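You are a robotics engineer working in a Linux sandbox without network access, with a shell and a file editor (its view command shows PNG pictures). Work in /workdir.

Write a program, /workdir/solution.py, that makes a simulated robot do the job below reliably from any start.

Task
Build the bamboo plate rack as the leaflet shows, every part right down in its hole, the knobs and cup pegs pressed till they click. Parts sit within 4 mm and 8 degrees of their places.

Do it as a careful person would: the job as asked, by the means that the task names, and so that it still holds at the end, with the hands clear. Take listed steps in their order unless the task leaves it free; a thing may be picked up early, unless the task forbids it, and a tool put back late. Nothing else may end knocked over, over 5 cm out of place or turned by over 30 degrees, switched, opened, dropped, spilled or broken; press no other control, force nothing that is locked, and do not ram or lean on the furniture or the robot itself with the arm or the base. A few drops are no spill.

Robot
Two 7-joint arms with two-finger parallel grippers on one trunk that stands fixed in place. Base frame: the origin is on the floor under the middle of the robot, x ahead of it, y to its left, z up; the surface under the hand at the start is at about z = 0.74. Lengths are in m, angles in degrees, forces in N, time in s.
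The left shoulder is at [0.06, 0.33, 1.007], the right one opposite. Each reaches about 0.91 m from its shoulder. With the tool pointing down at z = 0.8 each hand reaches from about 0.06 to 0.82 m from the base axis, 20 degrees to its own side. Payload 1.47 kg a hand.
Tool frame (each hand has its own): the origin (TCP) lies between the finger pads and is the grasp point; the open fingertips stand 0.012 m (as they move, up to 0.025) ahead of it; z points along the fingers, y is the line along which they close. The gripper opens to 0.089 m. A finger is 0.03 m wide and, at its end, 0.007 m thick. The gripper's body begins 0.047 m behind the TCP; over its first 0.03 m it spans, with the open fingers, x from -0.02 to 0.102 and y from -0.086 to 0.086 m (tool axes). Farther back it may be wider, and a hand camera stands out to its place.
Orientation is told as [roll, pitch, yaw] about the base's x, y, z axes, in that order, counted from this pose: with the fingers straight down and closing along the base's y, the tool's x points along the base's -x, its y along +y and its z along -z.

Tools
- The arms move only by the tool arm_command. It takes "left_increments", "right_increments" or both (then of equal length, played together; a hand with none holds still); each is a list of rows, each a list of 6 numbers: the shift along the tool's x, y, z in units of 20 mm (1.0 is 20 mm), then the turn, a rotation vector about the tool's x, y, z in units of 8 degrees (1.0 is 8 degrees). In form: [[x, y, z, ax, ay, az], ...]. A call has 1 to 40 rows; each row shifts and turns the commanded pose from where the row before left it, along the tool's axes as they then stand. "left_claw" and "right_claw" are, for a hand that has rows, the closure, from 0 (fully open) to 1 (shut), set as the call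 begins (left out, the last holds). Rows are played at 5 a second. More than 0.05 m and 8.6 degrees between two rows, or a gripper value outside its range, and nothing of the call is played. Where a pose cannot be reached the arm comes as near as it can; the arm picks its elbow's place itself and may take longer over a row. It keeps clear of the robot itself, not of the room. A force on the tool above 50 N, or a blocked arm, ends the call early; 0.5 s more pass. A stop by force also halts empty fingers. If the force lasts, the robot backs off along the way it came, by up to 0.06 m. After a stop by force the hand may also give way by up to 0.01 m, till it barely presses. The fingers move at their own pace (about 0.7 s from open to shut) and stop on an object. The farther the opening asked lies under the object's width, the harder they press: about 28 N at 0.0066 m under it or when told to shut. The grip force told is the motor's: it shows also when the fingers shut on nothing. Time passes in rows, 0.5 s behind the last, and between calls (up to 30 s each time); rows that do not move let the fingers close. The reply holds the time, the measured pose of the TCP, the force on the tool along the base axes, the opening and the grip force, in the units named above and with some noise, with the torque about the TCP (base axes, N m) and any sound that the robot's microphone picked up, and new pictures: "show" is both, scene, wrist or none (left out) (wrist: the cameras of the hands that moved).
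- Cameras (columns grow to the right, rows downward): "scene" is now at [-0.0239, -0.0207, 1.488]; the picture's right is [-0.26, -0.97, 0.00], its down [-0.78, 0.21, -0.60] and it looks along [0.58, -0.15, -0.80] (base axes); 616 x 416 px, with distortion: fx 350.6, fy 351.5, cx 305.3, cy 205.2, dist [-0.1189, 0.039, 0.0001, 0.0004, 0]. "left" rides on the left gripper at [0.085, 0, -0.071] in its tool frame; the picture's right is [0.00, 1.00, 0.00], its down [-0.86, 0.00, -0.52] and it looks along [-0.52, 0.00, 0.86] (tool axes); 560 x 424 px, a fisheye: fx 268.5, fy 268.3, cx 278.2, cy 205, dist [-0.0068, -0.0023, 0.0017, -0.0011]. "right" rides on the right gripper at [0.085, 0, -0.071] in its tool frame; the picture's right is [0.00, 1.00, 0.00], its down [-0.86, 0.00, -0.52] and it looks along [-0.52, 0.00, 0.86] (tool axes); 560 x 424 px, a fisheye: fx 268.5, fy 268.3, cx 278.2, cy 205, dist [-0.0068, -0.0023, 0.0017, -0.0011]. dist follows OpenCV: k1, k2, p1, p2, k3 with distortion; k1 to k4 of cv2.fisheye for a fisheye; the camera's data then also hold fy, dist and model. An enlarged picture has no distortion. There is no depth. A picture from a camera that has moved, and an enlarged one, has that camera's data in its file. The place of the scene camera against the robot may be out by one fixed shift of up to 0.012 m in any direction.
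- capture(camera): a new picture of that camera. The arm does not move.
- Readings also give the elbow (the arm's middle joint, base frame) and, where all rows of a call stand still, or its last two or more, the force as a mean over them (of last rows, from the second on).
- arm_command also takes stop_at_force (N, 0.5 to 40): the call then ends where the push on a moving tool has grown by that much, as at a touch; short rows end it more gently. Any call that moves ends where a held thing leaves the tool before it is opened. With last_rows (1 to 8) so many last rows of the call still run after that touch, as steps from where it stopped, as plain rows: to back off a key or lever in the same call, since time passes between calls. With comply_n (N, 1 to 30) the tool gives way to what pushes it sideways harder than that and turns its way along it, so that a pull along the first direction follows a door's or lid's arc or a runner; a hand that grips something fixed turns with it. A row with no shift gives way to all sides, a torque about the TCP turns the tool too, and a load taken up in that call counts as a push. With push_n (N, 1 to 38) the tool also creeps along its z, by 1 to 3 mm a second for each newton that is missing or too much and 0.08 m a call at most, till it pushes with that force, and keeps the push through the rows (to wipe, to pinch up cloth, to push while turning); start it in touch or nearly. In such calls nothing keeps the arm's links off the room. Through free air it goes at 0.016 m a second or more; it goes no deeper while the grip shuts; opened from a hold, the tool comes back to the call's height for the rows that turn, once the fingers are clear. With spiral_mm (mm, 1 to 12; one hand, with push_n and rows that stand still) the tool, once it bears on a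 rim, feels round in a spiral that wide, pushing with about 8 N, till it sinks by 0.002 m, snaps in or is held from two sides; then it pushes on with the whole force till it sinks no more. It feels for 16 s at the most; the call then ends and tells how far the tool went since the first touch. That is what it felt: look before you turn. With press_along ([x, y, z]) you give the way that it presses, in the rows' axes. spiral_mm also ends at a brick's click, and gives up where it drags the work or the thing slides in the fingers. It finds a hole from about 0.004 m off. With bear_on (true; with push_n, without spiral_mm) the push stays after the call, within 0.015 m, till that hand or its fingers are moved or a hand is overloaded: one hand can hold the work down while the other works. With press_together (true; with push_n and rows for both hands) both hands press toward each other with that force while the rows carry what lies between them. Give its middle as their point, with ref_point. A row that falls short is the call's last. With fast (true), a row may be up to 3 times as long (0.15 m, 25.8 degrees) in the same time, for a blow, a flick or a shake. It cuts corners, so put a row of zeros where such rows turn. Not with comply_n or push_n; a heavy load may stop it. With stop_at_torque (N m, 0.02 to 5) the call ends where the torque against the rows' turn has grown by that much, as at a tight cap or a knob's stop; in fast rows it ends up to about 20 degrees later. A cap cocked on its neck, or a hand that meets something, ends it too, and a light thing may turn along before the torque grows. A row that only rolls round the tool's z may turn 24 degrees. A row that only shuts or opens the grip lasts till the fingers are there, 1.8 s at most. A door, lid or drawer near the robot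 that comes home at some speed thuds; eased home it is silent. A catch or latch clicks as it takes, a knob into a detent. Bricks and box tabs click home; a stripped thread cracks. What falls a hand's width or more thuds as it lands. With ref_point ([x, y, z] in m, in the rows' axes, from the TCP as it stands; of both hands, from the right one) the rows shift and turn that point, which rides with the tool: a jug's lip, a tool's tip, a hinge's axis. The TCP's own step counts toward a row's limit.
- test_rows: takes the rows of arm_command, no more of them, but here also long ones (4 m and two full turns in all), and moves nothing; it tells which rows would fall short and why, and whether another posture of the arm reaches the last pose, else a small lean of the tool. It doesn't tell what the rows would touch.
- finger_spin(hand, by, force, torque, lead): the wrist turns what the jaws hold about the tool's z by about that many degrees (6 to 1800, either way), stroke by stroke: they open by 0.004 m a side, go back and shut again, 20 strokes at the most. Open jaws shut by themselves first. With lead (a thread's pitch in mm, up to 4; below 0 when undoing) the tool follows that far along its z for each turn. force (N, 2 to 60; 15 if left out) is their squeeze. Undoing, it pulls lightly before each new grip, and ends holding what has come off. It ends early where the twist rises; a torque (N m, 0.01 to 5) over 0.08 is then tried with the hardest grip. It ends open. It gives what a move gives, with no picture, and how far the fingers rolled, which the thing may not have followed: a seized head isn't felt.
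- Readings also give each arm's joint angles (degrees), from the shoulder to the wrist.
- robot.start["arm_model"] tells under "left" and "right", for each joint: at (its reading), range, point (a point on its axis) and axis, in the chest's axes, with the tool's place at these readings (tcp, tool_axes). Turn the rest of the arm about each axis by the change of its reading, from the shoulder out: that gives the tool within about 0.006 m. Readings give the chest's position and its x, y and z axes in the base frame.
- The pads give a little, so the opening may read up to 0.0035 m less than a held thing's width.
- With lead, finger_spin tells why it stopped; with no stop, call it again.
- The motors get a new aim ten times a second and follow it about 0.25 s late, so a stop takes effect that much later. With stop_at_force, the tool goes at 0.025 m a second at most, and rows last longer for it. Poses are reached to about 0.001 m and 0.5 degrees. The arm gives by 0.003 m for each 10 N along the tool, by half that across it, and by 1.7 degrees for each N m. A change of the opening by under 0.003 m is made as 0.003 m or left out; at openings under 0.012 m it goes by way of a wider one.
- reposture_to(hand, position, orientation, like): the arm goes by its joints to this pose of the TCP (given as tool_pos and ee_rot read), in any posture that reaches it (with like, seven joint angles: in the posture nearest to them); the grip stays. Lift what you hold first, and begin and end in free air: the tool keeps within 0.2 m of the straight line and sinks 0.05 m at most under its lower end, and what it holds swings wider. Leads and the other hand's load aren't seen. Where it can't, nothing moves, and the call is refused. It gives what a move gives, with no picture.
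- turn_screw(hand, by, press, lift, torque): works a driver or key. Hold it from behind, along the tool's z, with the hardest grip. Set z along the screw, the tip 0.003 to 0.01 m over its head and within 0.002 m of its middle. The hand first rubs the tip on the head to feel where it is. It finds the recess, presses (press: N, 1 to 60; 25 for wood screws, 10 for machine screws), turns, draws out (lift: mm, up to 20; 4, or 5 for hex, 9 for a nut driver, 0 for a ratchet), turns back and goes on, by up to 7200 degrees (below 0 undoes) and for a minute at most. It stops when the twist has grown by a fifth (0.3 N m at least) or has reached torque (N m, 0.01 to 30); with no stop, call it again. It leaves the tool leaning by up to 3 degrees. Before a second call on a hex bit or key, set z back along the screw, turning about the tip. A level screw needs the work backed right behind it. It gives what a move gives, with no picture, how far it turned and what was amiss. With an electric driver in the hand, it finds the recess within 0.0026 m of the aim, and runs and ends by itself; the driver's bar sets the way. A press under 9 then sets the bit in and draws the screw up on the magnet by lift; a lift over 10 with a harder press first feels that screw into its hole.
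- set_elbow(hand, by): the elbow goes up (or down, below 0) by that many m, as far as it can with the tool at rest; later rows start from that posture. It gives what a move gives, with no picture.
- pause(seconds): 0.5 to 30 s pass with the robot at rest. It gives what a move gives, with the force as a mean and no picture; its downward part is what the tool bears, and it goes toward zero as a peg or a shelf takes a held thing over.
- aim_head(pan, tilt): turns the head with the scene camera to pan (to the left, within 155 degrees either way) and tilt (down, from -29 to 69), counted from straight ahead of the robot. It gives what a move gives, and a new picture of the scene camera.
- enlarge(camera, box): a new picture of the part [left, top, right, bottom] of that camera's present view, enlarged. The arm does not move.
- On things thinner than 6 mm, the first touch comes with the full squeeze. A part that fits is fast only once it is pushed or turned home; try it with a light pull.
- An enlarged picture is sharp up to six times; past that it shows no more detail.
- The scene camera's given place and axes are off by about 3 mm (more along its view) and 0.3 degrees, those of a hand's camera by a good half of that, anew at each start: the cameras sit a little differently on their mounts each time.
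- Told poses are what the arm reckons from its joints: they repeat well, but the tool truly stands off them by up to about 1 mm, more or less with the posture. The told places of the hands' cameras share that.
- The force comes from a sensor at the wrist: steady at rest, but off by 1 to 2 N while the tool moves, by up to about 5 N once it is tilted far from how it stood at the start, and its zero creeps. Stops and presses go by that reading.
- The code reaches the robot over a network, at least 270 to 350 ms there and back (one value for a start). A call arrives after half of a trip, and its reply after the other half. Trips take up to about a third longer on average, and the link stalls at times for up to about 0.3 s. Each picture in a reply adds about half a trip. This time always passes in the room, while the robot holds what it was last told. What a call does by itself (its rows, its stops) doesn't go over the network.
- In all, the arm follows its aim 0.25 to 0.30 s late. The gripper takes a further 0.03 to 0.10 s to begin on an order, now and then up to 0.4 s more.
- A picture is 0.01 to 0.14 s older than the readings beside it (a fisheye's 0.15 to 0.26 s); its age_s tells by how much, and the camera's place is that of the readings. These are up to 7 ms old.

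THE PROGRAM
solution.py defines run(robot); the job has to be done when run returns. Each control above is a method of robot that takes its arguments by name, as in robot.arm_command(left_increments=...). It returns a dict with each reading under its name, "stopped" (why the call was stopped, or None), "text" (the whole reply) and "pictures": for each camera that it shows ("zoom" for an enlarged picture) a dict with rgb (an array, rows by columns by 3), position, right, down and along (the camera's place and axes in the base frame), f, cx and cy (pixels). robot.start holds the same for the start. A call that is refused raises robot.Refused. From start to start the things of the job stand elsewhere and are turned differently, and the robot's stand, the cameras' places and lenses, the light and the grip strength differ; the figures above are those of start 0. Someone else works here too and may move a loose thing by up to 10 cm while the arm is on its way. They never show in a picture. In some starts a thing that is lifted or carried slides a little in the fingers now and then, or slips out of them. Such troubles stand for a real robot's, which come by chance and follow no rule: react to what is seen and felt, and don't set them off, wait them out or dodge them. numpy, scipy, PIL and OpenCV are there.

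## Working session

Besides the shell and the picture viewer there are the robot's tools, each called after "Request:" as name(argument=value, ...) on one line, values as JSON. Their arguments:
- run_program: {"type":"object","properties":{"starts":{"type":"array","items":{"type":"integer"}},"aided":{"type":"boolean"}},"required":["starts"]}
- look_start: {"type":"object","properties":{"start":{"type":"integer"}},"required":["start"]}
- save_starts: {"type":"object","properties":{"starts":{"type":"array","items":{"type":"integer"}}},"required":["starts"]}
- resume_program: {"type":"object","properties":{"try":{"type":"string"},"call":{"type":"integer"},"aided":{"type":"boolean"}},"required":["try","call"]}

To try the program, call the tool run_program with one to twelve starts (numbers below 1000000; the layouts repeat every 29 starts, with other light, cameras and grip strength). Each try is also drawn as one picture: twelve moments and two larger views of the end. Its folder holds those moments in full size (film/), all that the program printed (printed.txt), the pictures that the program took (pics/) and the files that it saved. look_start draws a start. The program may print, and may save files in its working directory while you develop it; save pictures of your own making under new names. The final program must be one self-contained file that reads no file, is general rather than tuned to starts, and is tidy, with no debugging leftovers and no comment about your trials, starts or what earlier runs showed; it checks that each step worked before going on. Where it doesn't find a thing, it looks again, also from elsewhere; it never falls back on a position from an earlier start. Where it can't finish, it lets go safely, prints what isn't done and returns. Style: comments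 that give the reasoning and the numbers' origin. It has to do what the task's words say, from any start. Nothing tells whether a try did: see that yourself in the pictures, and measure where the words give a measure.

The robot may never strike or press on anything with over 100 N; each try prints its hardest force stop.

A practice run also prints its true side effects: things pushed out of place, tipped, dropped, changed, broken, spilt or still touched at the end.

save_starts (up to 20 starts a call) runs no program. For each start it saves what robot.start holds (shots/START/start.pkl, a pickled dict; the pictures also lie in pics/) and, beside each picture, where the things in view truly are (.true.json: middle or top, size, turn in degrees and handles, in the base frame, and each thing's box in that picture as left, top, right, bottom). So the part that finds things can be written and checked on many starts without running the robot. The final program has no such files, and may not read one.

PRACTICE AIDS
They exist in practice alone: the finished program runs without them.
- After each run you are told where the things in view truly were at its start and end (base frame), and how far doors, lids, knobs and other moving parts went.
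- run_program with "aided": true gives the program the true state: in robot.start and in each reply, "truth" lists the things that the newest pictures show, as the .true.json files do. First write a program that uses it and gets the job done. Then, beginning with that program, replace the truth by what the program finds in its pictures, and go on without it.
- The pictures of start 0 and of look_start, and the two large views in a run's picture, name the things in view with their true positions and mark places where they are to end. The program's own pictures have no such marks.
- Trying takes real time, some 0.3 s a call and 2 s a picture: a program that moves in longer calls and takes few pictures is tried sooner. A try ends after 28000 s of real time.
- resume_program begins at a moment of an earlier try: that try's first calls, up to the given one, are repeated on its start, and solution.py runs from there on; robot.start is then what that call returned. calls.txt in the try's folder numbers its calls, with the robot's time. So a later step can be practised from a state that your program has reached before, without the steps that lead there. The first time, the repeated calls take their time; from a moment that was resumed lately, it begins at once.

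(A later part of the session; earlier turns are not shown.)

Request:
run_program(starts=[63,64,65,66,67,68,69,70,71,72,73,74])

```text
start 63: the program ran to its end; ended at 881 s after 440 calls; force stops 0; side effects: none; picture: runs/044_start63/film.png
truly, at the start (base frame, m): plate rack frame middle [0.543, -0.031, 0.758], turned -85.0 degrees; plate hoop middle [0.46, 0.298, 0.791], turned -5.0 degrees; plate hoop middle [0.499, 0.295, 0.791], turned -5.0 degrees; plate hoop middle [0.539, 0.292, 0.791], turned -5.0 degrees; plate hoop middle [0.579, 0.288, 0.791], turned -5.0 degrees; plate hoop middle [0.619, 0.285, 0.791], turned -5.0 degrees; plate hoop middle [0.659, 0.281, 0.791], turned -5.0 degrees; plate hoop middle [0.699, 0.278, 0.791], turned -5.0 degrees; cup rail middle [0.387, -0.011, 0.748], turned -92.0 degrees; rack post middle [0.6, -0.255, 0.813], turned -90.0 degrees; rack post middle [0.6, -0.315, 0.813], turned -90.0 degrees; spoon pot middle [0.43, -0.424, 0.782], turned 35.0 degrees; post knob middle [0.378, -0.238, 0.751], turned 43.0 degrees; post knob middle [0.329, -0.294, 0.751], turned -38.0 degrees; cup peg middle [0.54, -0.255, 0.787], turned -90.0 degrees; cup peg middle [0.54, -0.315, 0.787], turned -90.0 degrees
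truly, at the end (base frame, m): plate rack frame middle [0.543, -0.031, 0.758], turned -85.0 degrees; plate hoop middle [0.52, -0.103, 0.807], turned -85.0 degrees; plate hoop middle [0.517, -0.067, 0.807], turned -85.0 degrees; plate hoop middle [0.514, -0.031, 0.807], turned -85.0 degrees; plate hoop middle [0.51, 0.005, 0.807], turned -85.0 degrees; plate hoop middle [0.507, 0.04, 0.807], turned -85.0 degrees; plate hoop middle [0.503, 0.076, 0.807], turned -85.0 degrees; plate hoop middle [0.5, 0.112, 0.807], turned -85.0 degrees; cup rail middle [0.615, -0.024, 0.876], turned -85.0 degrees; rack post middle [0.629, -0.174, 0.825], turned -83.0 degrees; rack post middle [0.601, 0.125, 0.825], turned -68.0 degrees; spoon pot middle [0.526, -0.16, 0.802], turned 85.0 degrees; post knob middle [0.601, 0.125, 0.895], turned 110.0 degrees; post knob middle [0.629, -0.174, 0.895], turned 147.0 degrees; cup peg middle [0.618, -0.055, 0.911], turned -83.0 degrees; cup peg middle [0.624, -0.117, 0.911], turned -98.0 degrees
The rack is built.
slidhoop[-1,-1,-5] slidhoop[0,-1,-4] sphoop16/5s t=881

start 64: the program ran to its end; ended at 893 s after 433 calls; force stops 0; side effects: none; picture: runs/044_start64/film.png
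truly, at the start (base frame, m): plate rack frame middle [0.541, -0.033, 0.758], turned -96.0 degrees; plate hoop middle [0.447, 0.271, 0.791], turned 0.0 degrees; plate hoop middle [0.487, 0.271, 0.791], turned 0.0 degrees; plate hoop middle [0.527, 0.271, 0.791], turned 0.0 degrees; plate hoop middle [0.567, 0.271, 0.791], turned 0.0 degrees; plate hoop middle [0.607, 0.271, 0.791], turned 0.0 degrees; plate hoop middle [0.647, 0.272, 0.791], turned 0.0 degrees; plate hoop middle [0.687, 0.272, 0.791], turned 0.0 degrees; cup rail middle [0.344, -0.035, 0.748], turned -91.0 degrees; rack post middle [0.605, -0.259, 0.813], turned -86.0 degrees; rack post middle [0.61, -0.319, 0.813], turned -86.0 degrees; spoon pot middle [0.537, -0.427, 0.782], turned -68.0 degrees; post knob middle [0.404, -0.199, 0.751], turned 178.0 degrees; post knob middle [0.375, -0.348, 0.751], turned -8.0 degrees; cup peg middle [0.545, -0.263, 0.787], turned -86.0 degrees; cup peg middle [0.55, -0.323, 0.787], turned -86.0 degrees
truly, at the end (base frame, m): plate rack frame middle [0.541, -0.033, 0.758], turned -96.0 degrees; plate hoop middle [0.504, -0.099, 0.807], turned 84.0 degrees; plate hoop middle [0.507, -0.064, 0.807], turned -96.0 degrees; plate hoop middle [0.511, -0.03, 0.807], turned -96.0 degrees; plate hoop middle [0.515, 0.008, 0.807], turned 84.0 degrees; plate hoop middle [0.519, 0.044, 0.807], turned 84.0 degrees; plate hoop middle [0.523, 0.077, 0.807], turned -96.0 degrees; plate hoop middle [0.527, 0.115, 0.807], turned -96.0 degrees; cup rail middle [0.612, -0.042, 0.876], turned -96.0 degrees; rack post middle [0.628, 0.107, 0.825], turned -39.0 degrees; rack post middle [0.596, -0.191, 0.825], turned -143.0 degrees; spoon pot middle [0.497, -0.158, 0.802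], turned -30.0 degrees; post knob middle [0.596, -0.191, 0.895], turned -54.0 degrees; post knob middle [0.628, 0.107, 0.895], turned -94.0 degrees; cup peg middle [0.602, -0.135, 0.911], turned -98.0 degrees; cup peg middle [0.609, -0.073, 0.911], turned 22.0 degrees
The rack is built.
 t=893

start 65: the program ran to its end; ended at 943 s after 442 calls; force stops 0; side effects: none; picture: runs/044_start65/film.png
truly, at the start (base frame, m): plate rack frame middle [0.594, 0.024, 0.758], turned -93.0 degrees; plate hoop middle [0.389, 0.328, 0.791], turned -2.0 degrees; plate hoop middle [0.429, 0.327, 0.791], turned -2.0 degrees; plate hoop middle [0.469, 0.326, 0.791], turned -2.0 degrees; plate hoop middle [0.509, 0.325, 0.791], turned -2.0 degrees; plate hoop middle [0.549, 0.324, 0.791], turned -2.0 degrees; plate hoop middle [0.589, 0.323, 0.791], turned -2.0 degrees; plate hoop middle [0.629, 0.322, 0.791], turned -2.0 degrees; cup rail middle [0.44, 0.041, 0.748], turned -94.0 degrees; rack post middle [0.662, -0.231, 0.813], turned -99.0 degrees; rack post middle [0.652, -0.29, 0.813], turned -99.0 degrees; spoon pot middle [0.439, -0.423, 0.782], turned 95.0 degrees; post knob middle [0.435, -0.194, 0.751], turned 77.0 degrees; post knob middle [0.425, -0.355, 0.751], turned -36.0 degrees; cup peg middle [0.603, -0.221, 0.787], turned -99.0 degrees; cup peg middle [0.593, -0.28, 0.787], turned -99.0 degrees
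truly, at the end (base frame, m): plate rack frame middle [0.594, 0.024, 0.758], turned -93.0 degrees; plate hoop middle [0.56, -0.044, 0.807], turned 87.0 degrees; plate hoop middle [0.562, -0.008, 0.807], turned -93.0 degrees; plate hoop middle [0.564, 0.028, 0.807], turned -93.0 degrees; plate hoop middle [0.566, 0.064, 0.807], turned 87.0 degrees; plate hoop middle [0.568, 0.1, 0.807], turned 87.0 degrees; plate hoop middle [0.572, 0.171, 0.807], turned 87.0 degrees; plate hoop middle [0.57, 0.135, 0.807], turned 87.0 degrees; cup rail middle [0.666, 0.02, 0.876], turned -93.0 degrees; rack post middle [0.657, -0.13, 0.825], turned -93.0 degrees; rack post middle [0.674, 0.169, 0.825], turned -78.0 degrees; spoon pot middle [0.557, -0.103, 0.802], turned -163.0 degrees; post knob middle [0.657, -0.13, 0.895], turned 149.0 degrees; post knob middle [0.674, 0.169, 0.895], turned 76.0 degrees; cup peg middle [0.668, 0.05, 0.911], turned -93.0 degrees; cup peg middle [0.671, 0.112, 0.911], turned 178.0 degrees
The rack is built.
 t=943

start 66: the program ran to its end; ended at 1162 s after 553 calls; force stops 0; side effects: none; picture: runs/044_start66/film.png
truly, at the start (base frame, m): plate rack frame middle [0.502, -0.004, 0.758], turned -86.0 degrees; plate hoop middle [0.478, 0.251, 0.791], turned -1.0 degrees; plate hoop middle [0.518, 0.25, 0.791], turned -1.0 degrees; plate hoop middle [0.558, 0.249, 0.791], turned -1.0 degrees; plate hoop middle [0.598, 0.248, 0.791], turned -1.0 degrees; plate hoop middle [0.638, 0.247, 0.791], turned -1.0 degrees; plate hoop middle [0.678, 0.246, 0.791], turned -1.0 degrees; plate hoop middle [0.718, 0.245, 0.791], turned -1.0 degrees; cup rail middle [0.361, -0.043, 0.748], turned -88.0 degrees; rack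 post middle [0.573, -0.289, 0.813], turned -85.0 degrees; rack post middle [0.578, -0.349, 0.813], turned -85.0 degrees; spoon pot middle [0.49, -0.477, 0.782], turned 9.0 degrees; post knob middle [0.356, -0.291, 0.751], turned 178.0 degrees; post knob middle [0.382, -0.377, 0.751], turned -70.0 degrees; cup peg middle [0.513, -0.295, 0.787], turned -85.0 degrees; cup peg middle [0.518, -0.354, 0.787], turned -85.0 degrees
truly, at the end (base frame, m): plate rack frame middle [0.502, -0.004, 0.758], turned -86.0 degrees; plate hoop middle [0.477, -0.076, 0.807], turned 94.0 degrees; plate hoop middle [0.475, -0.04, 0.807], turned -86.0 degrees; plate hoop middle [0.471, -0.004, 0.807], turned -86.0 degrees; plate hoop middle [0.469, 0.032, 0.807], turned -86.0 degrees; plate hoop middle [0.466, 0.068, 0.807], turned -86.0 degrees; plate hoop middle [0.464, 0.104, 0.807], turned -86.0 degrees; plate hoop middle [0.462, 0.139, 0.807], turned -86.0 degrees; cup rail middle [0.574, 0.001, 0.876], turned -86.0 degrees; rack post middle [0.563, 0.15, 0.825], turned 20.0 degrees; rack post middle [0.584, -0.149, 0.825], turned -57.0 degrees; spoon pot middle [0.482, -0.134, 0.802], turned 118.0 degrees; post knob middle [0.563, 0.15, 0.895], turned -42.0 degrees; post knob middle [0.584, -0.149, 0.895], turned -53.0 degrees; cup peg middle [0.581, -0.092, 0.911], turned -70.0 degrees; cup peg middle [0.576, -0.03, 0.911], turned -127.0 degrees
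Trying again: the cup peg has slipped out of the fingers.
Trying again: the cup peg isn't where it was.
  found True peg stand [126.  70.]
Trying again: no hand reaches both a cup peg and its seat.
  found True peg stand [0. 0.]
The rack is built.
againpost f peg90 f peg0 again peg f peg19 f peg18 sphoop16/19s pushhoop sphoop16/20s pushhoop slidhoop[0,1,-4] sphoop15/3s pushhoop t=1162

start 67: the program ran to its end; ended at 926 s after 452 calls; force stops 0; side effects: none; picture: runs/044_start67/film.png
truly, at the start (base frame, m): plate rack frame middle [0.449, -0.003, 0.758], turned -86.0 degrees; plate hoop middle [0.34, 0.284, 0.791], turned 5.0 degrees; plate hoop middle [0.38, 0.287, 0.791], turned 5.0 degrees; plate hoop middle [0.419, 0.291, 0.791], turned 5.0 degrees; plate hoop middle [0.459, 0.294, 0.791], turned 5.0 degrees; plate hoop middle [0.499, 0.298, 0.791], turned 5.0 degrees; plate hoop middle [0.539, 0.301, 0.791], turned 5.0 degrees; plate hoop middle [0.579, 0.304, 0.791], turned 5.0 degrees; cup rail middle [0.275, -0.012, 0.748], turned -105.0 degrees; rack post middle [0.471, -0.242, 0.813], turned -94.0 degrees; rack post middle [0.467, -0.302, 0.813], turned -94.0 degrees; spoon pot middle [0.346, -0.481, 0.782], turned 153.0 degrees; post knob middle [0.283, -0.237, 0.751], turned -5.0 degrees; post knob middle [0.372, -0.382, 0.751], turned -161.0 degrees; cup peg middle [0.411, -0.238, 0.787], turned -94.0 degrees; cup peg middle [0.407, -0.298, 0.787], turned -94.0 degrees
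truly, at the end (base frame, m): plate rack frame middle [0.449, -0.003, 0.758], turned -86.0 degrees; plate hoop middle [0.424, -0.075, 0.807], turned 94.0 degrees; plate hoop middle [0.421, -0.039, 0.807], turned -86.0 degrees; plate hoop middle [0.418, -0.003, 0.807], turned -86.0 degrees; plate hoop middle [0.416, 0.033, 0.807], turned -86.0 degrees; plate hoop middle [0.414, 0.069, 0.807], turned -86.0 degrees; plate hoop middle [0.411, 0.105, 0.807], turned -86.0 degrees; plate hoop middle [0.409, 0.141, 0.807], turned -86.0 degrees; cup rail middle [0.521, 0.001, 0.876], turned -86.0 degrees; rack post middle [0.53, -0.148, 0.825], turned -148.0 degrees; rack post middle [0.511, 0.151, 0.825], turned -57.0 degrees; spoon pot middle [0.427, -0.133, 0.802], turned -144.0 degrees; post knob middle [0.511, 0.151, 0.895], turned 151.0 degrees; post knob middle [0.53, -0.148, 0.895], turned 142.0 degrees; cup peg middle [0.519, 0.032, 0.911], turned -88.0 degrees; cup peg middle [0.523, -0.03, 0.911], turned -148.0 degrees
The rack is built.
sphoop16/4s sphoop17/20s pushhoop t=926

start 68: the program ran to its end; ended at 932 s after 445 calls; force stops 0; side effects: none; picture: runs/044_start68/film.png
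truly, at the start (base frame, m): plate rack frame middle [0.575, 0.015, 0.758], turned -87.0 degrees; plate hoop middle [0.482, 0.302, 0.791], turned 9.0 degrees; plate hoop middle [0.522, 0.308, 0.791], turned 9.0 degrees; plate hoop middle [0.562, 0.314, 0.791], turned 9.0 degrees; plate hoop middle [0.601, 0.32, 0.791], turned 9.0 degrees; plate hoop middle [0.641, 0.326, 0.791], turned 9.0 degrees; plate hoop middle [0.68, 0.332, 0.791], turned 9.0 degrees; plate hoop middle [0.72, 0.339, 0.791], turned 9.0 degrees; cup rail middle [0.406, 0.034, 0.748], turned -84.0 degrees; rack post middle [0.65, -0.205, 0.813], turned -90.0 degrees; rack post middle [0.65, -0.265, 0.813], turned -90.0 degrees; spoon pot middle [0.433, -0.354, 0.782], turned -40.0 degrees; post knob middle [0.398, -0.191, 0.751], turned 70.0 degrees; post knob middle [0.433, -0.257, 0.751], turned 14.0 degrees; cup peg middle [0.59, -0.205, 0.787], turned -90.0 degrees; cup peg middle [0.59, -0.265, 0.787], turned -90.0 degrees
truly, at the end (base frame, m): plate rack frame middle [0.575, 0.015, 0.758], turned -87.0 degrees; plate hoop middle [0.548, -0.057, 0.807], turned 93.0 degrees; plate hoop middle [0.546, -0.021, 0.807], turned -87.0 degrees; plate hoop middle [0.545, 0.015, 0.807], turned -87.0 degrees; plate hoop middle [0.543, 0.051, 0.807], turned -87.0 degrees; plate hoop middle [0.54, 0.087, 0.807], turned -87.0 degrees; plate hoop middle [0.538, 0.123, 0.807], turned -87.0 degrees; plate hoop middle [0.536, 0.159, 0.807], turned -87.0 degrees; cup rail middle [0.646, 0.017, 0.876], turned -87.0 degrees; rack post middle [0.655, -0.132, 0.825], turned -147.0 degrees; rack post middle [0.638, 0.168, 0.825], turned -72.0 degrees; spoon pot middle [0.552, -0.115, 0.802], turned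 53.0 degrees; post knob middle [0.638, 0.168, 0.895], turned 75.0 degrees; post knob middle [0.655, -0.132, 0.895], turned 17.0 degrees; cup peg middle [0.644, 0.048, 0.911], turned -87.0 degrees; cup peg middle [0.641, 0.11, 0.911], turned -87.0 degrees
The rack is built.
 t=932

start 69: the program ran to its end; ended at 978 s after 455 calls; force stops 0; side effects: none; picture: runs/044_start69/film.png
truly, at the start (base frame, m): plate rack frame middle [0.537, -0.017, 0.758], turned -93.0 degrees; plate hoop middle [0.394, 0.259, 0.791], turned 8.0 degrees; plate hoop middle [0.433, 0.265, 0.791], turned 8.0 degrees; plate hoop middle [0.473, 0.271, 0.791], turned 8.0 degrees; plate hoop middle [0.512, 0.277, 0.791], turned 8.0 degrees; plate hoop middle [0.552, 0.282, 0.791], turned 8.0 degrees; plate hoop middle [0.592, 0.288, 0.791], turned 8.0 degrees; plate hoop middle [0.631, 0.294, 0.791], turned 8.0 degrees; cup rail middle [0.361, 0.022, 0.748], turned -73.0 degrees; rack post middle [0.557, -0.266, 0.813], turned -72.0 degrees; rack post middle [0.576, -0.323, 0.813], turned -72.0 degrees; spoon pot middle [0.344, -0.311, 0.782], turned 107.0 degrees; post knob middle [0.334, -0.203, 0.751], turned -49.0 degrees; post knob middle [0.415, -0.43, 0.751], turned 71.0 degrees; cup peg middle [0.5, -0.284, 0.787], turned -72.0 degrees; cup peg middle [0.518, -0.342, 0.787], turned -72.0 degrees
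truly, at the end (base frame, m): plate rack frame middle [0.537, -0.017, 0.758], turned -94.0 degrees; plate hoop middle [0.504, -0.085, 0.807], turned 86.0 degrees; plate hoop middle [0.505, -0.049, 0.807], turned -94.0 degrees; plate hoop middle [0.508, -0.013, 0.807], turned -94.0 degrees; plate hoop middle [0.51, 0.023, 0.807], turned -94.0 degrees; plate hoop middle [0.512, 0.059, 0.807], turned 86.0 degrees; plate hoop middle [0.514, 0.095, 0.807], turned -94.0 degrees; plate hoop middle [0.516, 0.13, 0.807], turned -93.0 degrees; cup rail middle [0.609, -0.022, 0.876], turned -94.0 degrees; rack post middle [0.618, 0.128, 0.825], turned -34.0 degrees; rack post middle [0.6, -0.171, 0.825], turned -125.0 degrees; spoon pot middle [0.5, -0.143, 0.802], turned -61.0 degrees; post knob middle [0.618, 0.128, 0.895], turned 54.0 degrees; post knob middle [0.6, -0.171, 0.895], turned 67.0 degrees; cup peg middle [0.615, 0.07, 0.911], turned 41.0 degrees; cup peg middle [0.611, 0.008, 0.911], turned 42.0 degrees
Trying again: the knob isn't where it was.
  found True knob [ 66. -14.]
The rack is built.
sphoop16/20s pushhoop t=978

start 70: the program ran to its end; ended at 971 s after 465 calls; force stops 0; side effects: none; picture: runs/044_start70/film.png
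truly, at the start (base frame, m): plate rack frame middle [0.502, -0.093, 0.758], turned -86.0 degrees; plate hoop middle [0.364, 0.17, 0.791], turned -3.0 degrees; plate hoop middle [0.404, 0.169, 0.791], turned -3.0 degrees; plate hoop middle [0.444, 0.167, 0.791], turned -3.0 degrees; plate hoop middle [0.484, 0.165, 0.791], turned -3.0 degrees; plate hoop middle [0.524, 0.163, 0.791], turned -3.0 degrees; plate hoop middle [0.564, 0.162, 0.791], turned -3.0 degrees; plate hoop middle [0.604, 0.16, 0.791], turned -3.0 degrees; cup rail middle [0.295, -0.159, 0.748], turned -85.0 degrees; rack post middle [0.545, -0.382, 0.813], turned -76.0 degrees; rack post middle [0.56, -0.44, 0.813], turned -76.0 degrees; spoon pot middle [0.699, -0.462, 0.782], turned -77.0 degrees; post knob middle [0.416, -0.312, 0.751], turned 31.0 degrees; post knob middle [0.361, -0.457, 0.751], turned -31.0 degrees; cup peg middle [0.487, -0.397, 0.787], turned -76.0 degrees; cup peg middle [0.502, -0.455, 0.787], turned -76.0 degrees
truly, at the end (base frame, m): plate rack frame middle [0.502, -0.093, 0.758], turned -86.0 degrees; plate hoop middle [0.477, -0.164, 0.807], turned -86.0 degrees; plate hoop middle [0.475, -0.129, 0.807], turned -86.0 degrees; plate hoop middle [0.471, -0.093, 0.807], turned -86.0 degrees; plate hoop middle [0.469, -0.057, 0.807], turned -86.0 degrees; plate hoop middle [0.467, -0.021, 0.807], turned -86.0 degrees; plate hoop middle [0.464, 0.013, 0.807], turned -86.0 degrees; plate hoop middle [0.461, 0.051, 0.807], turned -86.0 degrees; cup rail middle [0.573, -0.087, 0.876], turned -86.0 degrees; rack post middle [0.584, -0.237, 0.825], turned -128.0 degrees; rack post middle [0.562, 0.063, 0.825], turned -30.0 degrees; spoon pot middle [0.481, -0.222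, 0.802], turned -58.0 degrees; post knob middle [0.562, 0.063, 0.895], turned -10.0 degrees; post knob middle [0.584, -0.237, 0.895], turned 34.0 degrees; cup peg middle [0.58, -0.179, 0.911], turned -37.0 degrees; cup peg middle [0.576, -0.118, 0.911], turned 22.0 degrees
  found True pot [-2.  6.]
The rack is built.
pushhoop sphoop15/3s sphoop16/20s t=971

start 71: the program ran to its end; ended at 957 s after 449 calls; force stops 0; side effects: none; picture: runs/044_start71/film.png
truly, at the start (base frame, m): plate rack frame middle [0.59, -0.026, 0.758], turned -98.0 degrees; plate hoop middle [0.454, 0.23, 0.791], turned 12.0 degrees; plate hoop middle [0.493, 0.238, 0.791], turned 12.0 degrees; plate hoop middle [0.532, 0.246, 0.791], turned 12.0 degrees; plate hoop middle [0.572, 0.254, 0.791], turned 12.0 degrees; plate hoop middle [0.611, 0.262, 0.791], turned 12.0 degrees; plate hoop middle [0.65, 0.27, 0.791], turned 12.0 degrees; plate hoop middle [0.689, 0.279, 0.791], turned 12.0 degrees; cup rail middle [0.435, -0.047, 0.748], turned -93.0 degrees; rack post middle [0.655, -0.266, 0.813], turned -93.0 degrees; rack post middle [0.653, -0.326, 0.813], turned -93.0 degrees; spoon pot middle [0.479, -0.48, 0.782], turned -135.0 degrees; post knob middle [0.403, -0.259, 0.751], turned 38.0 degrees; post knob middle [0.48, -0.409, 0.751], turned -132.0 degrees; cup peg middle [0.595, -0.264, 0.787], turned -93.0 degrees; cup peg middle [0.593, -0.324, 0.787], turned -93.0 degrees
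truly, at the end (base frame, m): plate rack frame middle [0.59, -0.025, 0.758], turned -97.0 degrees; plate hoop middle [0.551, -0.091, 0.807], turned -97.0 degrees; plate hoop middle [0.556, -0.055, 0.807], turned -97.0 degrees; plate hoop middle [0.56, -0.019, 0.807], turned -98.0 degrees; plate hoop middle [0.565, 0.016, 0.807], turned 83.0 degrees; plate hoop middle [0.569, 0.052, 0.807], turned 83.0 degrees; plate hoop middle [0.574, 0.086, 0.807], turned -97.0 degrees; plate hoop middle [0.578, 0.124, 0.807], turned -97.0 degrees; cup rail middle [0.662, -0.036, 0.876], turned -98.0 degrees; rack post middle [0.642, -0.184, 0.825], turned -85.0 degrees; rack post middle [0.681, 0.114, 0.825], turned -85.0 degrees; spoon pot middle [0.544, -0.149, 0.802], turned -37.0 degrees; post knob middle [0.681, 0.114, 0.895], turned -147.0 degrees; post knob middle [0.642, -0.184, 0.895], turned 114.0 degrees; cup peg middle [0.666, -0.005, 0.911], turned -100.0 degrees; cup peg middle [0.649, -0.128, 0.911], turned -100.0 degrees
The rack is built.
slidknob[-1,1,3] pushhoop sphoop17/20s t=957

start 72: the program ran to its end; ended at 898 s after 428 calls; force stops 0; side effects: none; picture: runs/044_start72/film.png
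truly, at the start (base frame, m): plate rack frame middle [0.564, -0.098, 0.758], turned -97.0 degrees; plate hoop middle [0.395, 0.199, 0.791], turned -4.0 degrees; plate hoop middle [0.435, 0.196, 0.791], turned -4.0 degrees; plate hoop middle [0.475, 0.193, 0.791], turned -4.0 degrees; plate hoop middle [0.515, 0.191, 0.791], turned -4.0 degrees; plate hoop middle [0.555, 0.188, 0.791], turned -4.0 degrees; plate hoop middle [0.595, 0.185, 0.791], turned -4.0 degrees; plate hoop middle [0.635, 0.182, 0.791], turned -4.0 degrees; cup rail middle [0.415, -0.151, 0.748], turned -91.0 degrees; rack post middle [0.643, -0.4, 0.813], turned -92.0 degrees; rack post middle [0.641, -0.46, 0.813], turned -92.0 degrees; spoon pot middle [0.427, -0.502, 0.782], turned -150.0 degrees; post knob middle [0.561, -0.334, 0.751], turned 77.0 degrees; post knob middle [0.489, -0.325, 0.751], turned -78.0 degrees; cup peg middle [0.583, -0.398, 0.787], turned -92.0 degrees; cup peg middle [0.581, -0.457, 0.787], turned -92.0 degrees
truly, at the end (base frame, m): plate rack frame middle [0.564, -0.098, 0.758], turned -97.0 degrees; plate hoop middle [0.526, -0.164, 0.807], turned -97.0 degrees; plate hoop middle [0.53, -0.128, 0.807], turned -97.0 degrees; plate hoop middle [0.534, -0.092, 0.807], turned -97.0 degrees; plate hoop middle [0.539, -0.056, 0.807], turned -97.0 degrees; plate hoop middle [0.543, -0.021, 0.807], turned -97.0 degrees; plate hoop middle [0.548, 0.015, 0.807], turned -97.0 degrees; plate hoop middle [0.552, 0.051, 0.807], turned -97.0 degrees; cup rail middle [0.635, -0.108, 0.876], turned -97.0 degrees; rack post middle [0.653, 0.042, 0.825], turned -38.0 degrees; rack post middle [0.617, -0.256, 0.825], turned -68.0 degrees; spoon pot middle [0.519, -0.221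, 0.802], turned -97.0 degrees; post knob middle [0.617, -0.256, 0.895], turned 144.0 degrees; post knob middle [0.653, 0.042, 0.895], turned -39.0 degrees; cup peg middle [0.624, -0.2, 0.911], turned 23.0 degrees; cup peg middle [0.639, -0.077, 0.911], turned 22.0 degrees
The rack is built.
 t=898

start 73: the program ran to its end; ended at 986 s after 449 calls; force stops 0; side effects: none; picture: runs/044_start73/film.png
truly, at the start (base frame, m): plate rack frame middle [0.51, 0.028, 0.758], turned -96.0 degrees; plate hoop middle [0.439, 0.313, 0.791], turned 2.0 degrees; plate hoop middle [0.479, 0.315, 0.791], turned 2.0 degrees; plate hoop middle [0.519, 0.316, 0.791], turned 2.0 degrees; plate hoop middle [0.559, 0.317, 0.791], turned 2.0 degrees; plate hoop middle [0.599, 0.318, 0.791], turned 2.0 degrees; plate hoop middle [0.639, 0.319, 0.791], turned 2.0 degrees; plate hoop middle [0.679, 0.32, 0.791], turned 2.0 degrees; cup rail middle [0.346, 0.03, 0.748], turned -92.0 degrees; rack post middle [0.56, -0.21, 0.813], turned -83.0 degrees; rack post middle [0.567, -0.27, 0.813], turned -83.0 degrees; spoon pot middle [0.403, -0.379, 0.782], turned -15.0 degrees; post knob middle [0.375, -0.222, 0.751], turned -83.0 degrees; post knob middle [0.375, -0.287, 0.751], turned 145.0 degrees; cup peg middle [0.5, -0.217, 0.787], turned -83.0 degrees; cup peg middle [0.507, -0.276, 0.787], turned -83.0 degrees
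truly, at the end (base frame, m): plate rack frame middle [0.51, 0.028, 0.758], turned -96.0 degrees; plate hoop middle [0.472, -0.038, 0.807], turned 84.0 degrees; plate hoop middle [0.476, -0.003, 0.807], turned -96.0 degrees; plate hoop middle [0.48, 0.033, 0.807], turned -96.0 degrees; plate hoop middle [0.484, 0.069, 0.807], turned 84.0 degrees; plate hoop middle [0.488, 0.105, 0.807], turned 84.0 degrees; plate hoop middle [0.492, 0.14, 0.807], turned -96.0 degrees; plate hoop middle [0.495, 0.176, 0.807], turned -96.0 degrees; cup rail middle [0.581, 0.019, 0.876], turned -96.0 degrees; rack post middle [0.565, -0.129, 0.825], turned -7.0 degrees; rack post middle [0.597, 0.168, 0.825], turned -68.0 degrees; spoon pot middle [0.466, -0.096, 0.802], turned -1.0 degrees; post knob middle [0.565, -0.129, 0.895], turned -15.0 degrees; post knob middle [0.597, 0.168, 0.895], turned 140.0 degrees; cup peg middle [0.578, -0.012, 0.911], turned -83.0 degrees; cup peg middle [0.591, 0.112, 0.911], turned 38.0 degrees
The rack is built.
sphoop16/20s pushhoop t=986

start 74: the program ran to its end; ended at 968 s after 443 calls; force stops 0; side effects: none; picture: runs/044_start74/film.png
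truly, at the start (base frame, m): plate rack frame middle [0.483, -0.003, 0.758], turned -77.0 degrees; plate hoop middle [0.311, 0.257, 0.791], turned 2.0 degrees; plate hoop middle [0.351, 0.259, 0.791], turned 2.0 degrees; plate hoop middle [0.391, 0.26, 0.791], turned 2.0 degrees; plate hoop middle [0.431, 0.261, 0.791], turned 2.0 degrees; plate hoop middle [0.471, 0.262, 0.791], turned 2.0 degrees; plate hoop middle [0.511, 0.263, 0.791], turned 2.0 degrees; plate hoop middle [0.551, 0.265, 0.791], turned 2.0 degrees; cup rail middle [0.31, 0.008, 0.748], turned -93.0 degrees; rack post middle [0.562, -0.248, 0.813], turned -86.0 degrees; rack post middle [0.566, -0.308, 0.813], turned -86.0 degrees; spoon pot middle [0.306, -0.355, 0.782], turned 64.0 degrees; post knob middle [0.296, -0.204, 0.751], turned -92.0 degrees; post knob middle [0.473, -0.393, 0.751], turned 108.0 degrees; cup peg middle [0.502, -0.252, 0.787], turned -86.0 degrees; cup peg middle [0.506, -0.312, 0.787], turned -86.0 degrees
truly, at the end (base frame, m): plate rack frame middle [0.483, -0.003, 0.758], turned -77.0 degrees; plate hoop middle [0.461, -0.042, 0.807], turned 103.0 degrees; plate hoop middle [0.469, -0.078, 0.807], turned 103.0 degrees; plate hoop middle [0.453, -0.007, 0.807], turned -77.0 degrees; plate hoop middle [0.445, 0.028, 0.807], turned -77.0 degrees; plate hoop middle [0.438, 0.063, 0.807], turned -77.0 degrees; plate hoop middle [0.422, 0.133, 0.807], turned 103.0 degrees; plate hoop middle [0.43, 0.098, 0.807], turned 103.0 degrees; cup rail middle [0.553, 0.012, 0.876], turned -77.0 degrees; rack post middle [0.586, -0.134, 0.825], turned -75.0 degrees; rack post middle [0.52, 0.159, 0.825], turned -120.0 degrees; spoon pot middle [0.483, -0.134, 0.802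], turned -28.0 degrees; post knob middle [0.52, 0.159, 0.895], turned 146.0 degrees; post knob middle [0.586, -0.134, 0.895], turned 121.0 degrees; cup peg middle [0.56, -0.018, 0.911], turned -76.0 degrees; cup peg middle [0.533, 0.103, 0.911], turned -76.0 degrees
Trying again: the cup rail isn't where it was.
  found True cup rail [-28.   4.]
The rack is built.
 t=968
```

```bash
cd /workdir; cat ev.sh; cat dev/wrap.py | head -120; ls runs/044_start73
```

```text
#!/bin/bash
# ev.sh run step [width]: the events of a step
d=$(ls -d /workdir/runs/$1* | head -1); awk -v s="==== step $2 " 'index($0,"==== step")==1{p=index($0,s)==1} p' $d/trace.txt | grep -v "miss \[\| capture \| enlarge " | sed -E "s/ J \[[^]]*\]//; s/'(t_claw|eft_claw|ght_claw)': /c/; s/stopped in row/STOP/; s/\{|\}|'//g; s/, /,/g" | cut -c1-${3:-150}


# ---- development harness (not part of the final program) ----
import pickle, re, os, base64, zlib, sys, traceback
class Logged:
    def __init__(self, robot):
        self.robot, self.start, self.log = robot, robot.start, []
        self.Refused = robot.Refused; self.held = []; self.hands = []
        self.trace = open('trace.txt', 'w')
    def note(self, *a):
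        print(*a, file=self.trace, flush=True)
    def __getattr__(self, name):
        def call(**k):
            r = getattr(self.robot, name)(**k)
            self.log.append((name, k, r)); self.held.append([None if h.load is None else (h.load.kind.name, h.held) for h in self.hands])
            side = 'left' if 'left_increments' in k or k.get('hand') == 'left' or k.get('camera') == 'left' else 'right'
            extra = [l for l in r['text'].split('\n') if not re.match(r'(left_|right_|time_s|chest|head pan|\w+ joints allow)', l)]
            o = {a: b for a, b in k.items() if not a.endswith('increments') and a not in ('position', 'orientation', 'like', 'hand')}
            if name in ('arm_command', 'reposture_to', 'pause', 'set_elbow'):
                self.note('%d t=%.1f %s n=%d' % (len(self.log) + BASE, r['time_s'], side[0], len(k.get(side + '_increments', []))), r[side + '_tool_pos'], r[side + '_ee_rot'], 'F', r[side + '_force'], 'w', r[side + '_width'], r[side + '_gripper_force'],
                          {a[-8:]: (round(b, 2) if isinstance(b, float) else b) for a, b in o.items()}, 'J', r[side + '_joint angles'], re.sub(r'the force on the tool changed.*?got', '', ' '.join(extra))[:260])
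            else:
                self.note(len(self.log) + BASE, name, o, ' '.join(extra)[:200] if name == 'test_rows' else '')
            return r
        return call
def overlay(fit,view=None,scale=1):
    view=view or fit.views[-1]
    im=np.clip(view.rgb,0,255).astype(np.uint8).copy()
    im=cv2.resize(im,None,fx=scale,fy=scale,interpolation=cv2.INTER_CUBIC) if scale!=1 else im
    _,px,_,_=fit.outline(view)
    for u,v in (px+0.5)*scale-0.5: cv2.circle(im,(int(round(u*16)),int(round(v*16))),12,(255,0,0),-1,cv2.LINE_AA,4)
    for vw,_,m,_ in fit.matches:
        if vw is view:
            for u,v in (m+0.5)*scale-0.5: cv2.circle(im,(int(round(u*16)),int(round(v*16))),12,(0,255,255),-1,cv2.LINE_AA,4)
    return im
def fmt(c): return '[%.2f %.2f %.2f | %.2f %.2f %.2f]'%(*(c[:3]/MM),*(c[3:]/DEG))
KINDS = {k.name: k for k in (POSTS, PEGS, KNOBS, POTS, RAILS, HOOPS)}
def snapshot(job):
    def thing(t):
        d = {k: v for k, v in t.__dict__.items() if k not in ('balls', 'finder', 'misses')}
        d['kind'] = t.kind and t.kind.name; d['parent'] = None if t.parent is None else job.things.index(t.parent)
        if t.kind: d['seat'] = next((i for i, s in enumerate(job.SEATS) if s is t.seat), None)
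        return d
    return dict(ground=job.ground, things=[thing(t) for t in job.things], hands=[dict(aim=h.aim, correction=h.correction, claw=h.claw, lens=h.lens, mount=h.mount) for h in job.hands])
def restore(job, s):
    job.add = lambda thing, views: (setattr(thing, "local", pose(*np.random.rand(3))), job.things.append(thing)); job.wide_views = lambda *a: []
    for h in job.hands: h.swing = lambda *a: None
    job.survey(); del job.add, job.wide_views
    for h in job.hands: del h.swing
    for t, d in zip(job.things, s['things']):
        t.local = d['local']; t.parent = None if d['parent'] is None else job.things[d['parent']]
        if t.kind:
            t.astray = d.get('astray', False); t.sunk = d['sunk']; t.seat = job.SEATS[d['seat']] if d.get('seat') is not None else (job.SEATS[0]._replace() if d.get('seated') else None)
    for h, d in zip(job.hands, s['hands']): h.__dict__.update(d)
    job.ground = s['ground'] if 'ground' in s else ConvexHull(np.vstack([apply(t.pose, t.balls[:, :3])[:, :2] for t in job.things if t is not job.leaflet])).equations
plain_run = run
def some_drops(*sets):
    def choose(robot):
        rng = np.random.default_rng(int(abs(robot.start['right_tool_pos'][1]) * 1e4) + sets[0][0])
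        return {k: rng.uniform(0.1, 0.9) for k in sets[rng.integers(len(sets))]}
    return choose
def lift_drops(*sets):
    def choose(robot):
        rng = np.random.default_rng(int(abs(robot.start['right_tool_pos'][1]) * 1e4) + sets[0][0])
        return {k: -rng.uniform(0.2, 1) for k in sets[rng.integers(len(sets))]}
    return choose
def run(robot):
    import time
    global Job
    state = pickle.loads(zlib.decompress(base64.b64decode(STATE))) if STATE else None
    if state: robot.start['pictures'] = {h: dict(d['lens'], rgb=np.zeros((2, 2, 3))) for h, d in zip(('left', 'right'), state['hands'])}
    if state: robot.start['arm_model'] = state['arm_model']
    tips = dict(TIPS); R = Logged(robot); marks = {}; count = [0]; stats = []; falls = []; drops = dict(DROPS(robot) if callable(DROPS) else DROPS)
    init = Fit.__init__
    def show(self, who, t=0):
        count[0] += 1; name = 'fit_%03d_%d_%s' % (len(R.log) + BASE, count[0], who)
        R.note('   ', name, self.shape.look, fmt(self.change), 'sup %.2f sw %.2f n=%d' % (self.support, self.swell / MM, sum(len(m[1]) for m in self.matches)))
        cv2.imwrite(name + '.jpg', overlay(self)[::-1, ::-1, ::-1], [cv2.IMWRITE_JPEG_QUALITY, 88])
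    recent = []
    def logged_fit(self, *a, **k):
        init(self, *a, **k); f = sys._getframe(1); who = f.f_code.co_name
        if who.startswith('<'): who = f.f_back.f_code.co_name
        if who in ('fit_in_hand', 'fit_fallen'): recent.append(self)
        else: show(self, who)
        if who == 'stands' and self.support < 0.55: print('  stands %.2f' % self.support)
    Fit.__init__ = logged_fit
    arrive, spiral, press = Hand.arrive, Hand.spiral, Hand.press
    def logged_arrive(self, g):
        m = untwist(inv(g) @ self.now)
        if np.linalg.norm(m[:3]) > 1.2 * MM: R.note('      miss', fmt(m))
        arrive(self, g)
    def logged_spiral(self, w):
        z, t = self.now[2, 3], self.reply['time_s']; spiral(self, w)
        stats.append('sp%s%.0f/%.0fs' % (self.load.name[-4:] if self.load else '', (z - self.now[2, 3]) / MM, self.reply['time_s'] - t))
    Hand.arrive, Hand.spiral = logged_arrive, logged_spiral
    Plain = Job
    class Dev(Plain):
        def __init__(self, robot):
            Plain.__init__(self, robot); R.hands = self.hands; self.SEATS = Plain.seats(self)
        def seats(self): return self.SEATS
        def survey(self):
            if state and not hasattr(self, 'restoring'):
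                self.restoring = True; restore(self, state)
                if 'slip' in state:
                    h, kind, held, at = state['slip']
                    for hand in self.hands: hand.aim = hand.now
                    part = min((t for t in self.things if t.name == kind and t.seat is None), key=lambda t: np.linalg.norm(t.pose[:2, 3] - at[:2]))
                    hand = self.hands[h]; hand.claw = 1.0
                    if state.get('hold'): hand.load, hand.held, hand.width, hand.source = part, held, part.kind.grips[0].width, moved(part.pose, z=part.sunk + 15 * MM)
                    else: part.come_loose(hand.now @ held); self.find_fallen(part)
            else: Plain.survey(self)
        def fit_in_hand(self, hand, views, floor=0.0):
            old = hand.held; del recent[:]
            def aside(hand, why):
                T = views[-1].told @ inv(hand.mount); k = int(np.argmin([np.abs(f.pose - T @ hand.held).max() for f in recent]))
                show(recent[k], 'hand%d' % k); stats.append('tipped'); Plain.set_aside(self, hand, why)
            self.set_aside = aside
            try: Plain.fit_in_hand(self, hand, views, floor)
            finally: del self.set_aside
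            T = views[-1].told @ inv(hand.mount); k = int(np.argmin([np.abs(f.pose - T @ hand.held).max() for f in recent]))
calls.txt
film
film.png
fit_019_1_calibrate.jpg
fit_022_2_calibrate.jpg
fit_025_3_calibrate.jpg
fit_030_4_calibrate.jpg
fit_033_5_calibrate.jpg
fit_036_6_calibrate.jpg
fit_041_7_sight.jpg
fit_051_8_hand0.jpg
fit_051_9_aim_at_seat.jpg
fit_056_10_stands.jpg
fit_061_11_sight.jpg
fit_071_12_hand0.jpg
fit_071_13_aim_at_seat.jpg
fit_076_14_stands.jpg
fit_081_15_sight.jpg
fit_081_16_sight.jpg
fit_081_17_sight.jpg
fit_091_18_hand6.jpg
fit_091_19_aim_at_seat.jpg
fit_096_20_stands.jpg
fit_102_21_sight.jpg
fit_113_22_hand0.jpg
fit_113_23_aim_at_seat.jpg
fit_116_24_hand6.jpg
fit_119_25_stands.jpg
fit_134_26_sight.jpg
fit_145_27_hand7.jpg
fit_145_28_aim_at_seat.jpg
fit_148_29_hand6.jpg
fit_151_30_stands.jpg
fit_167_31_sight.jpg
fit_178_32_hand0.jpg
fit_178_33_aim_at_seat.jpg
fit_190_34_stands.jpg
fit_194_35_sight.jpg
fit_205_36_hand0.jpg
fit_205_37_aim_at_seat.jpg
fit_216_38_stands.jpg
fit_220_39_sight.jpg
fit_231_40_hand6.jpg
fit_231_41_aim_at_seat.jpg
fit_243_42_stands.jpg
fit_247_43_sight.jpg
fit_257_44_hand0.jpg
fit_257_45_aim_at_seat.jpg
fit_269_46_stands.jpg
fit_274_47_sight.jpg
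fit_284_48_hand0.jpg
fit_284_49_aim_at_seat.jpg
fit_289_50_stands.jpg
fit_293_51_sight.jpg
fit_304_52_hand0.jpg
fit_304_53_aim_at_seat.jpg
fit_309_54_stands.jpg
fit_314_55_sight.jpg
fit_325_56_hand0.jpg
fit_325_57_aim_at_seat.jpg
fit_330_58_stands.jpg
fit_335_59_sight.jpg
fit_346_60_hand0.jpg
fit_346_61_aim_at_seat.jpg
fit_351_62_stands.jpg
fit_356_63_sight.jpg
fit_367_64_hand0.jpg
fit_367_65_aim_at_seat.jpg
fit_372_66_stands.jpg
fit_377_67_sight.jpg
fit_388_68_hand0.jpg
fit_388_69_aim_at_seat.jpg
fit_393_70_stands.jpg
fit_398_71_sight.jpg
fit_408_72_hand0.jpg
fit_408_73_aim_at_seat.jpg
fit_415_74_stands.jpg
fit_431_75_sight.jpg
fit_441_76_hand0.jpg
fit_441_77_aim_at_seat.jpg
fit_446_78_stands.jpg
log.pkl
pics
printed.txt
solution.py
trace.txt
```

```bash
cd /workdir && for d in runs/043_* runs/044_*; do echo -n "$(basename $d): "; awk '/^==== step/{s=$3} /spiral_mm/{printf "%s ", s}' $d/trace.txt; awk '/^==== step/{s=$3} /ral_mm/{printf "%s ", s}' $d/trace.txt; echo; done; ./ev.sh 044_start73 15 230
```

```text
043_start42: 9 
043_start43: 
043_start44: 14 
043_start45: 
043_start46: 
043_start47: 12 
043_start48: 14 
043_start58: 
043_start59: 9 14 15 
043_start60: 
043_start61: 14 15 
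043_start62: 14 15 
044_start63: 15 
044_start64: 
044_start65: 
044_start66: 11 13 15 
044_start67: 14 15 
044_start68: 
044_start69: 15 
044_start70: 14 15 
044_start71: 13 
044_start72: 
044_start73: 15 
044_start74: 
==== step 15 hoop call 393
394 t=857.4 l n=1 [0.4928,0.1431,0.8963] [12.0,0.1,174.1] F [-0.4,0.4,-0.2] w 0.0184 0.0 c0.8 
395 t=859.3 l n=0 [0.5331,0.2195,0.8995] [9.4,-0.5,-137.2] F [0.5,-0.1,-0.1] w 0.0184 0.0  
396 t=861.3 l n=0 [0.6756,0.3203,0.8963] [11.7,-0.2,-88.5] F [-0.2,0.4,0.1] w 0.0184 0.0  
397 t=862.7 l n=3 [0.6751,0.3204,0.878] [11.8,-0.2,-88.6] F [-0.4,0.3,0.4] w 0.0264 0.0 c0.71 
    fit_398_71_sight wood [0.06 -0.00 -0.03 | -0.03 0.22 0.09] sup 1.00 sw 0.02 n=229
399 t=864.7 l n=1 [0.6757,0.3204,0.8701] [11.8,-0.2,-88.7] F [0.0,0.3,0.5] w 0.0264 0.1 c0.71 
400 t=866.6 l n=5 [0.6757,0.3204,0.8477] [11.7,-0.2,-88.7] F [-0.1,0.3,-0.1] w 0.0264 0.1 at_force: 5,c0.71 
401 t=868.2 l n=3 [0.6758,0.3205,0.848] [11.8,-0.2,-88.6] F [-0.2,0.4,0.3] w 0.008 28.0 c1.0 
402 t=870.3 l n=6 [0.6757,0.3202,0.8789] [11.8,-0.1,-88.7] F [-0.2,0.5,-0.4] w 0.008 27.8 c1.0 
403 t=871.6 l n=1 [0.6757,0.3201,0.8974] [11.7,-0.1,-88.7] F [0.4,0.2,-0.2] w 0.008 27.7 c1.0 
404 t=874.5 l n=0 [0.4966,0.1788,0.9201] [11.8,0.0,173.8] F [-0.1,0.3,-0.1] w 0.008 27.1  
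405 t=876.0 l n=3 [0.4966,0.1789,0.9201] [11.8,0.0,173.9] F [0.0,0.4,-0.1] w 0.008 27.7 c1.0 
407 t=877.9 l n=3 [0.4962,0.1792,0.8951] [11.8,0.0,173.9] F [-0.2,0.6,0.0] w 0.008 27.7 c1.0 
    fit_408_72_hand0 wood [-0.46 -0.00 -0.11 | 0.25 -0.20 0.10] sup 0.90 sw -0.06 n=331
      held change [-0.6 -0.2 -0.2] plain sup 0.90
    fit_408_73_aim_at_seat hole [0.01 -0.04 0.45 | 0.09 0.05 0.09] sup 0.87 sw -0.16 n=154
409 t=883.7 l n=3 [0.4967,0.179,0.888] [12.3,0.0,173.9] F [-0.2,0.5,0.0] w 0.008 27.6 c1.0 
410 t=886.2 l n=20 [0.4969,0.1787,0.8782] [12.3,0.0,173.9] F [-0.4,0.6,-0.4] w 0.008 27.7 at_force: 9,c1.0 STOP 9 (left hand): 
411 t=904.5 l n=2 [0.4966,0.1802,0.8621] [12.3,0.7,173.6] F [1.7,-0.6,6.0] w 0.0076 27.8 push_n: 9,piral_mm: 3.0,ss_along: [-0.0021355416181589094,-0.21071897281629146,0.9775443488442068],c1.0 the left tool went since the first to
412 t=905.7 l n=10 [0.4966,0.18,0.8621] [12.3,0.6,173.6] F [-0.7,0.6,0.4] w 0.0076 27.7 at_force: 2,c1.0 STOP 2 (left hand): 
413 t=907.4 l n=3 [0.4966,0.1801,0.8621] [12.3,0.6,173.6] F [-0.4,0.4,-0.2] w 0.0184 0.0 c0.8 
414 t=909.5 l n=6 [0.4963,0.1809,0.8935] [12.3,0.6,173.6] F [-0.1,0.6,-0.1] w 0.0184 0.1 c0.8 
    fit_415_74_stands wood [-0.72 0.06 -0.72 | 0.02 0.05 -0.35] sup 0.85 sw -0.07 n=177
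416 t=911.2 l n=1 [0.4968,0.1804,0.913] [12.3,0.7,173.7] F [-0.2,0.2,0.3] w 0.0184 0.1 c0.8 
417 t=912.5 l n=0 [0.4966,0.1761,0.9145] [0.1,0.1,173.4] F [-0.2,0.4,-0.1] w 0.0184 0.0  
418 t=914.2 l n=3 [0.4966,0.1762,0.9147] [0.1,0.1,173.4] F [-0.2,0.4,-0.2] w 0.0 20.0 c1.0 
419 t=915.7 l n=3 [0.4966,0.1762,0.9147] [0.1,0.1,173.4] F [-0.3,0.4,0.1] w 0.0 20.4 c1.0 
420 t=921.0 l n=23 [0.4969,0.1757,0.8756] [0.1,0.1,173.4] F [-0.2,0.3,0.7] w 0.0 21.7 at_force: 4,c1.0 STOP 23 (left hand): 
421 t=922.5 l n=3 [0.4963,0.1765,0.8756] [0.1,0.3,173.4] F [1.1,0.2,4.3] w 0.0 21.8 c1.0 
422 t=923.9 l n=3 [0.4966,0.1761,0.8753] [0.2,0.1,173.9] F [1.2,0.0,6.7] w 0.0 22.0 c1.0 
423 t=925.4 l n=3 [0.4965,0.1755,0.8752] [-0.2,-0.1,173.9] F [0.8,0.3,10.6] w 0.0 22.1 c1.0 
424 t=926.9 l n=3 [0.4964,0.1756,0.8751] [0.0,-0.1,173.4] F [1.2,0.3,13.3] w 0.0 22.2 c1.0 
425 t=928.5 l n=4 [0.4964,0.176,0.8756] [0.0,-0.1,173.4] F [-0.2,0.5,1.1] w 0.0 22.3 c1.0 
426 t=930.4 l n=5 [0.4966,0.1763,0.903] [0.0,0.0,173.4] F [-0.2,0.4,-0.2] w 0.0 20.4 c1.0 
```

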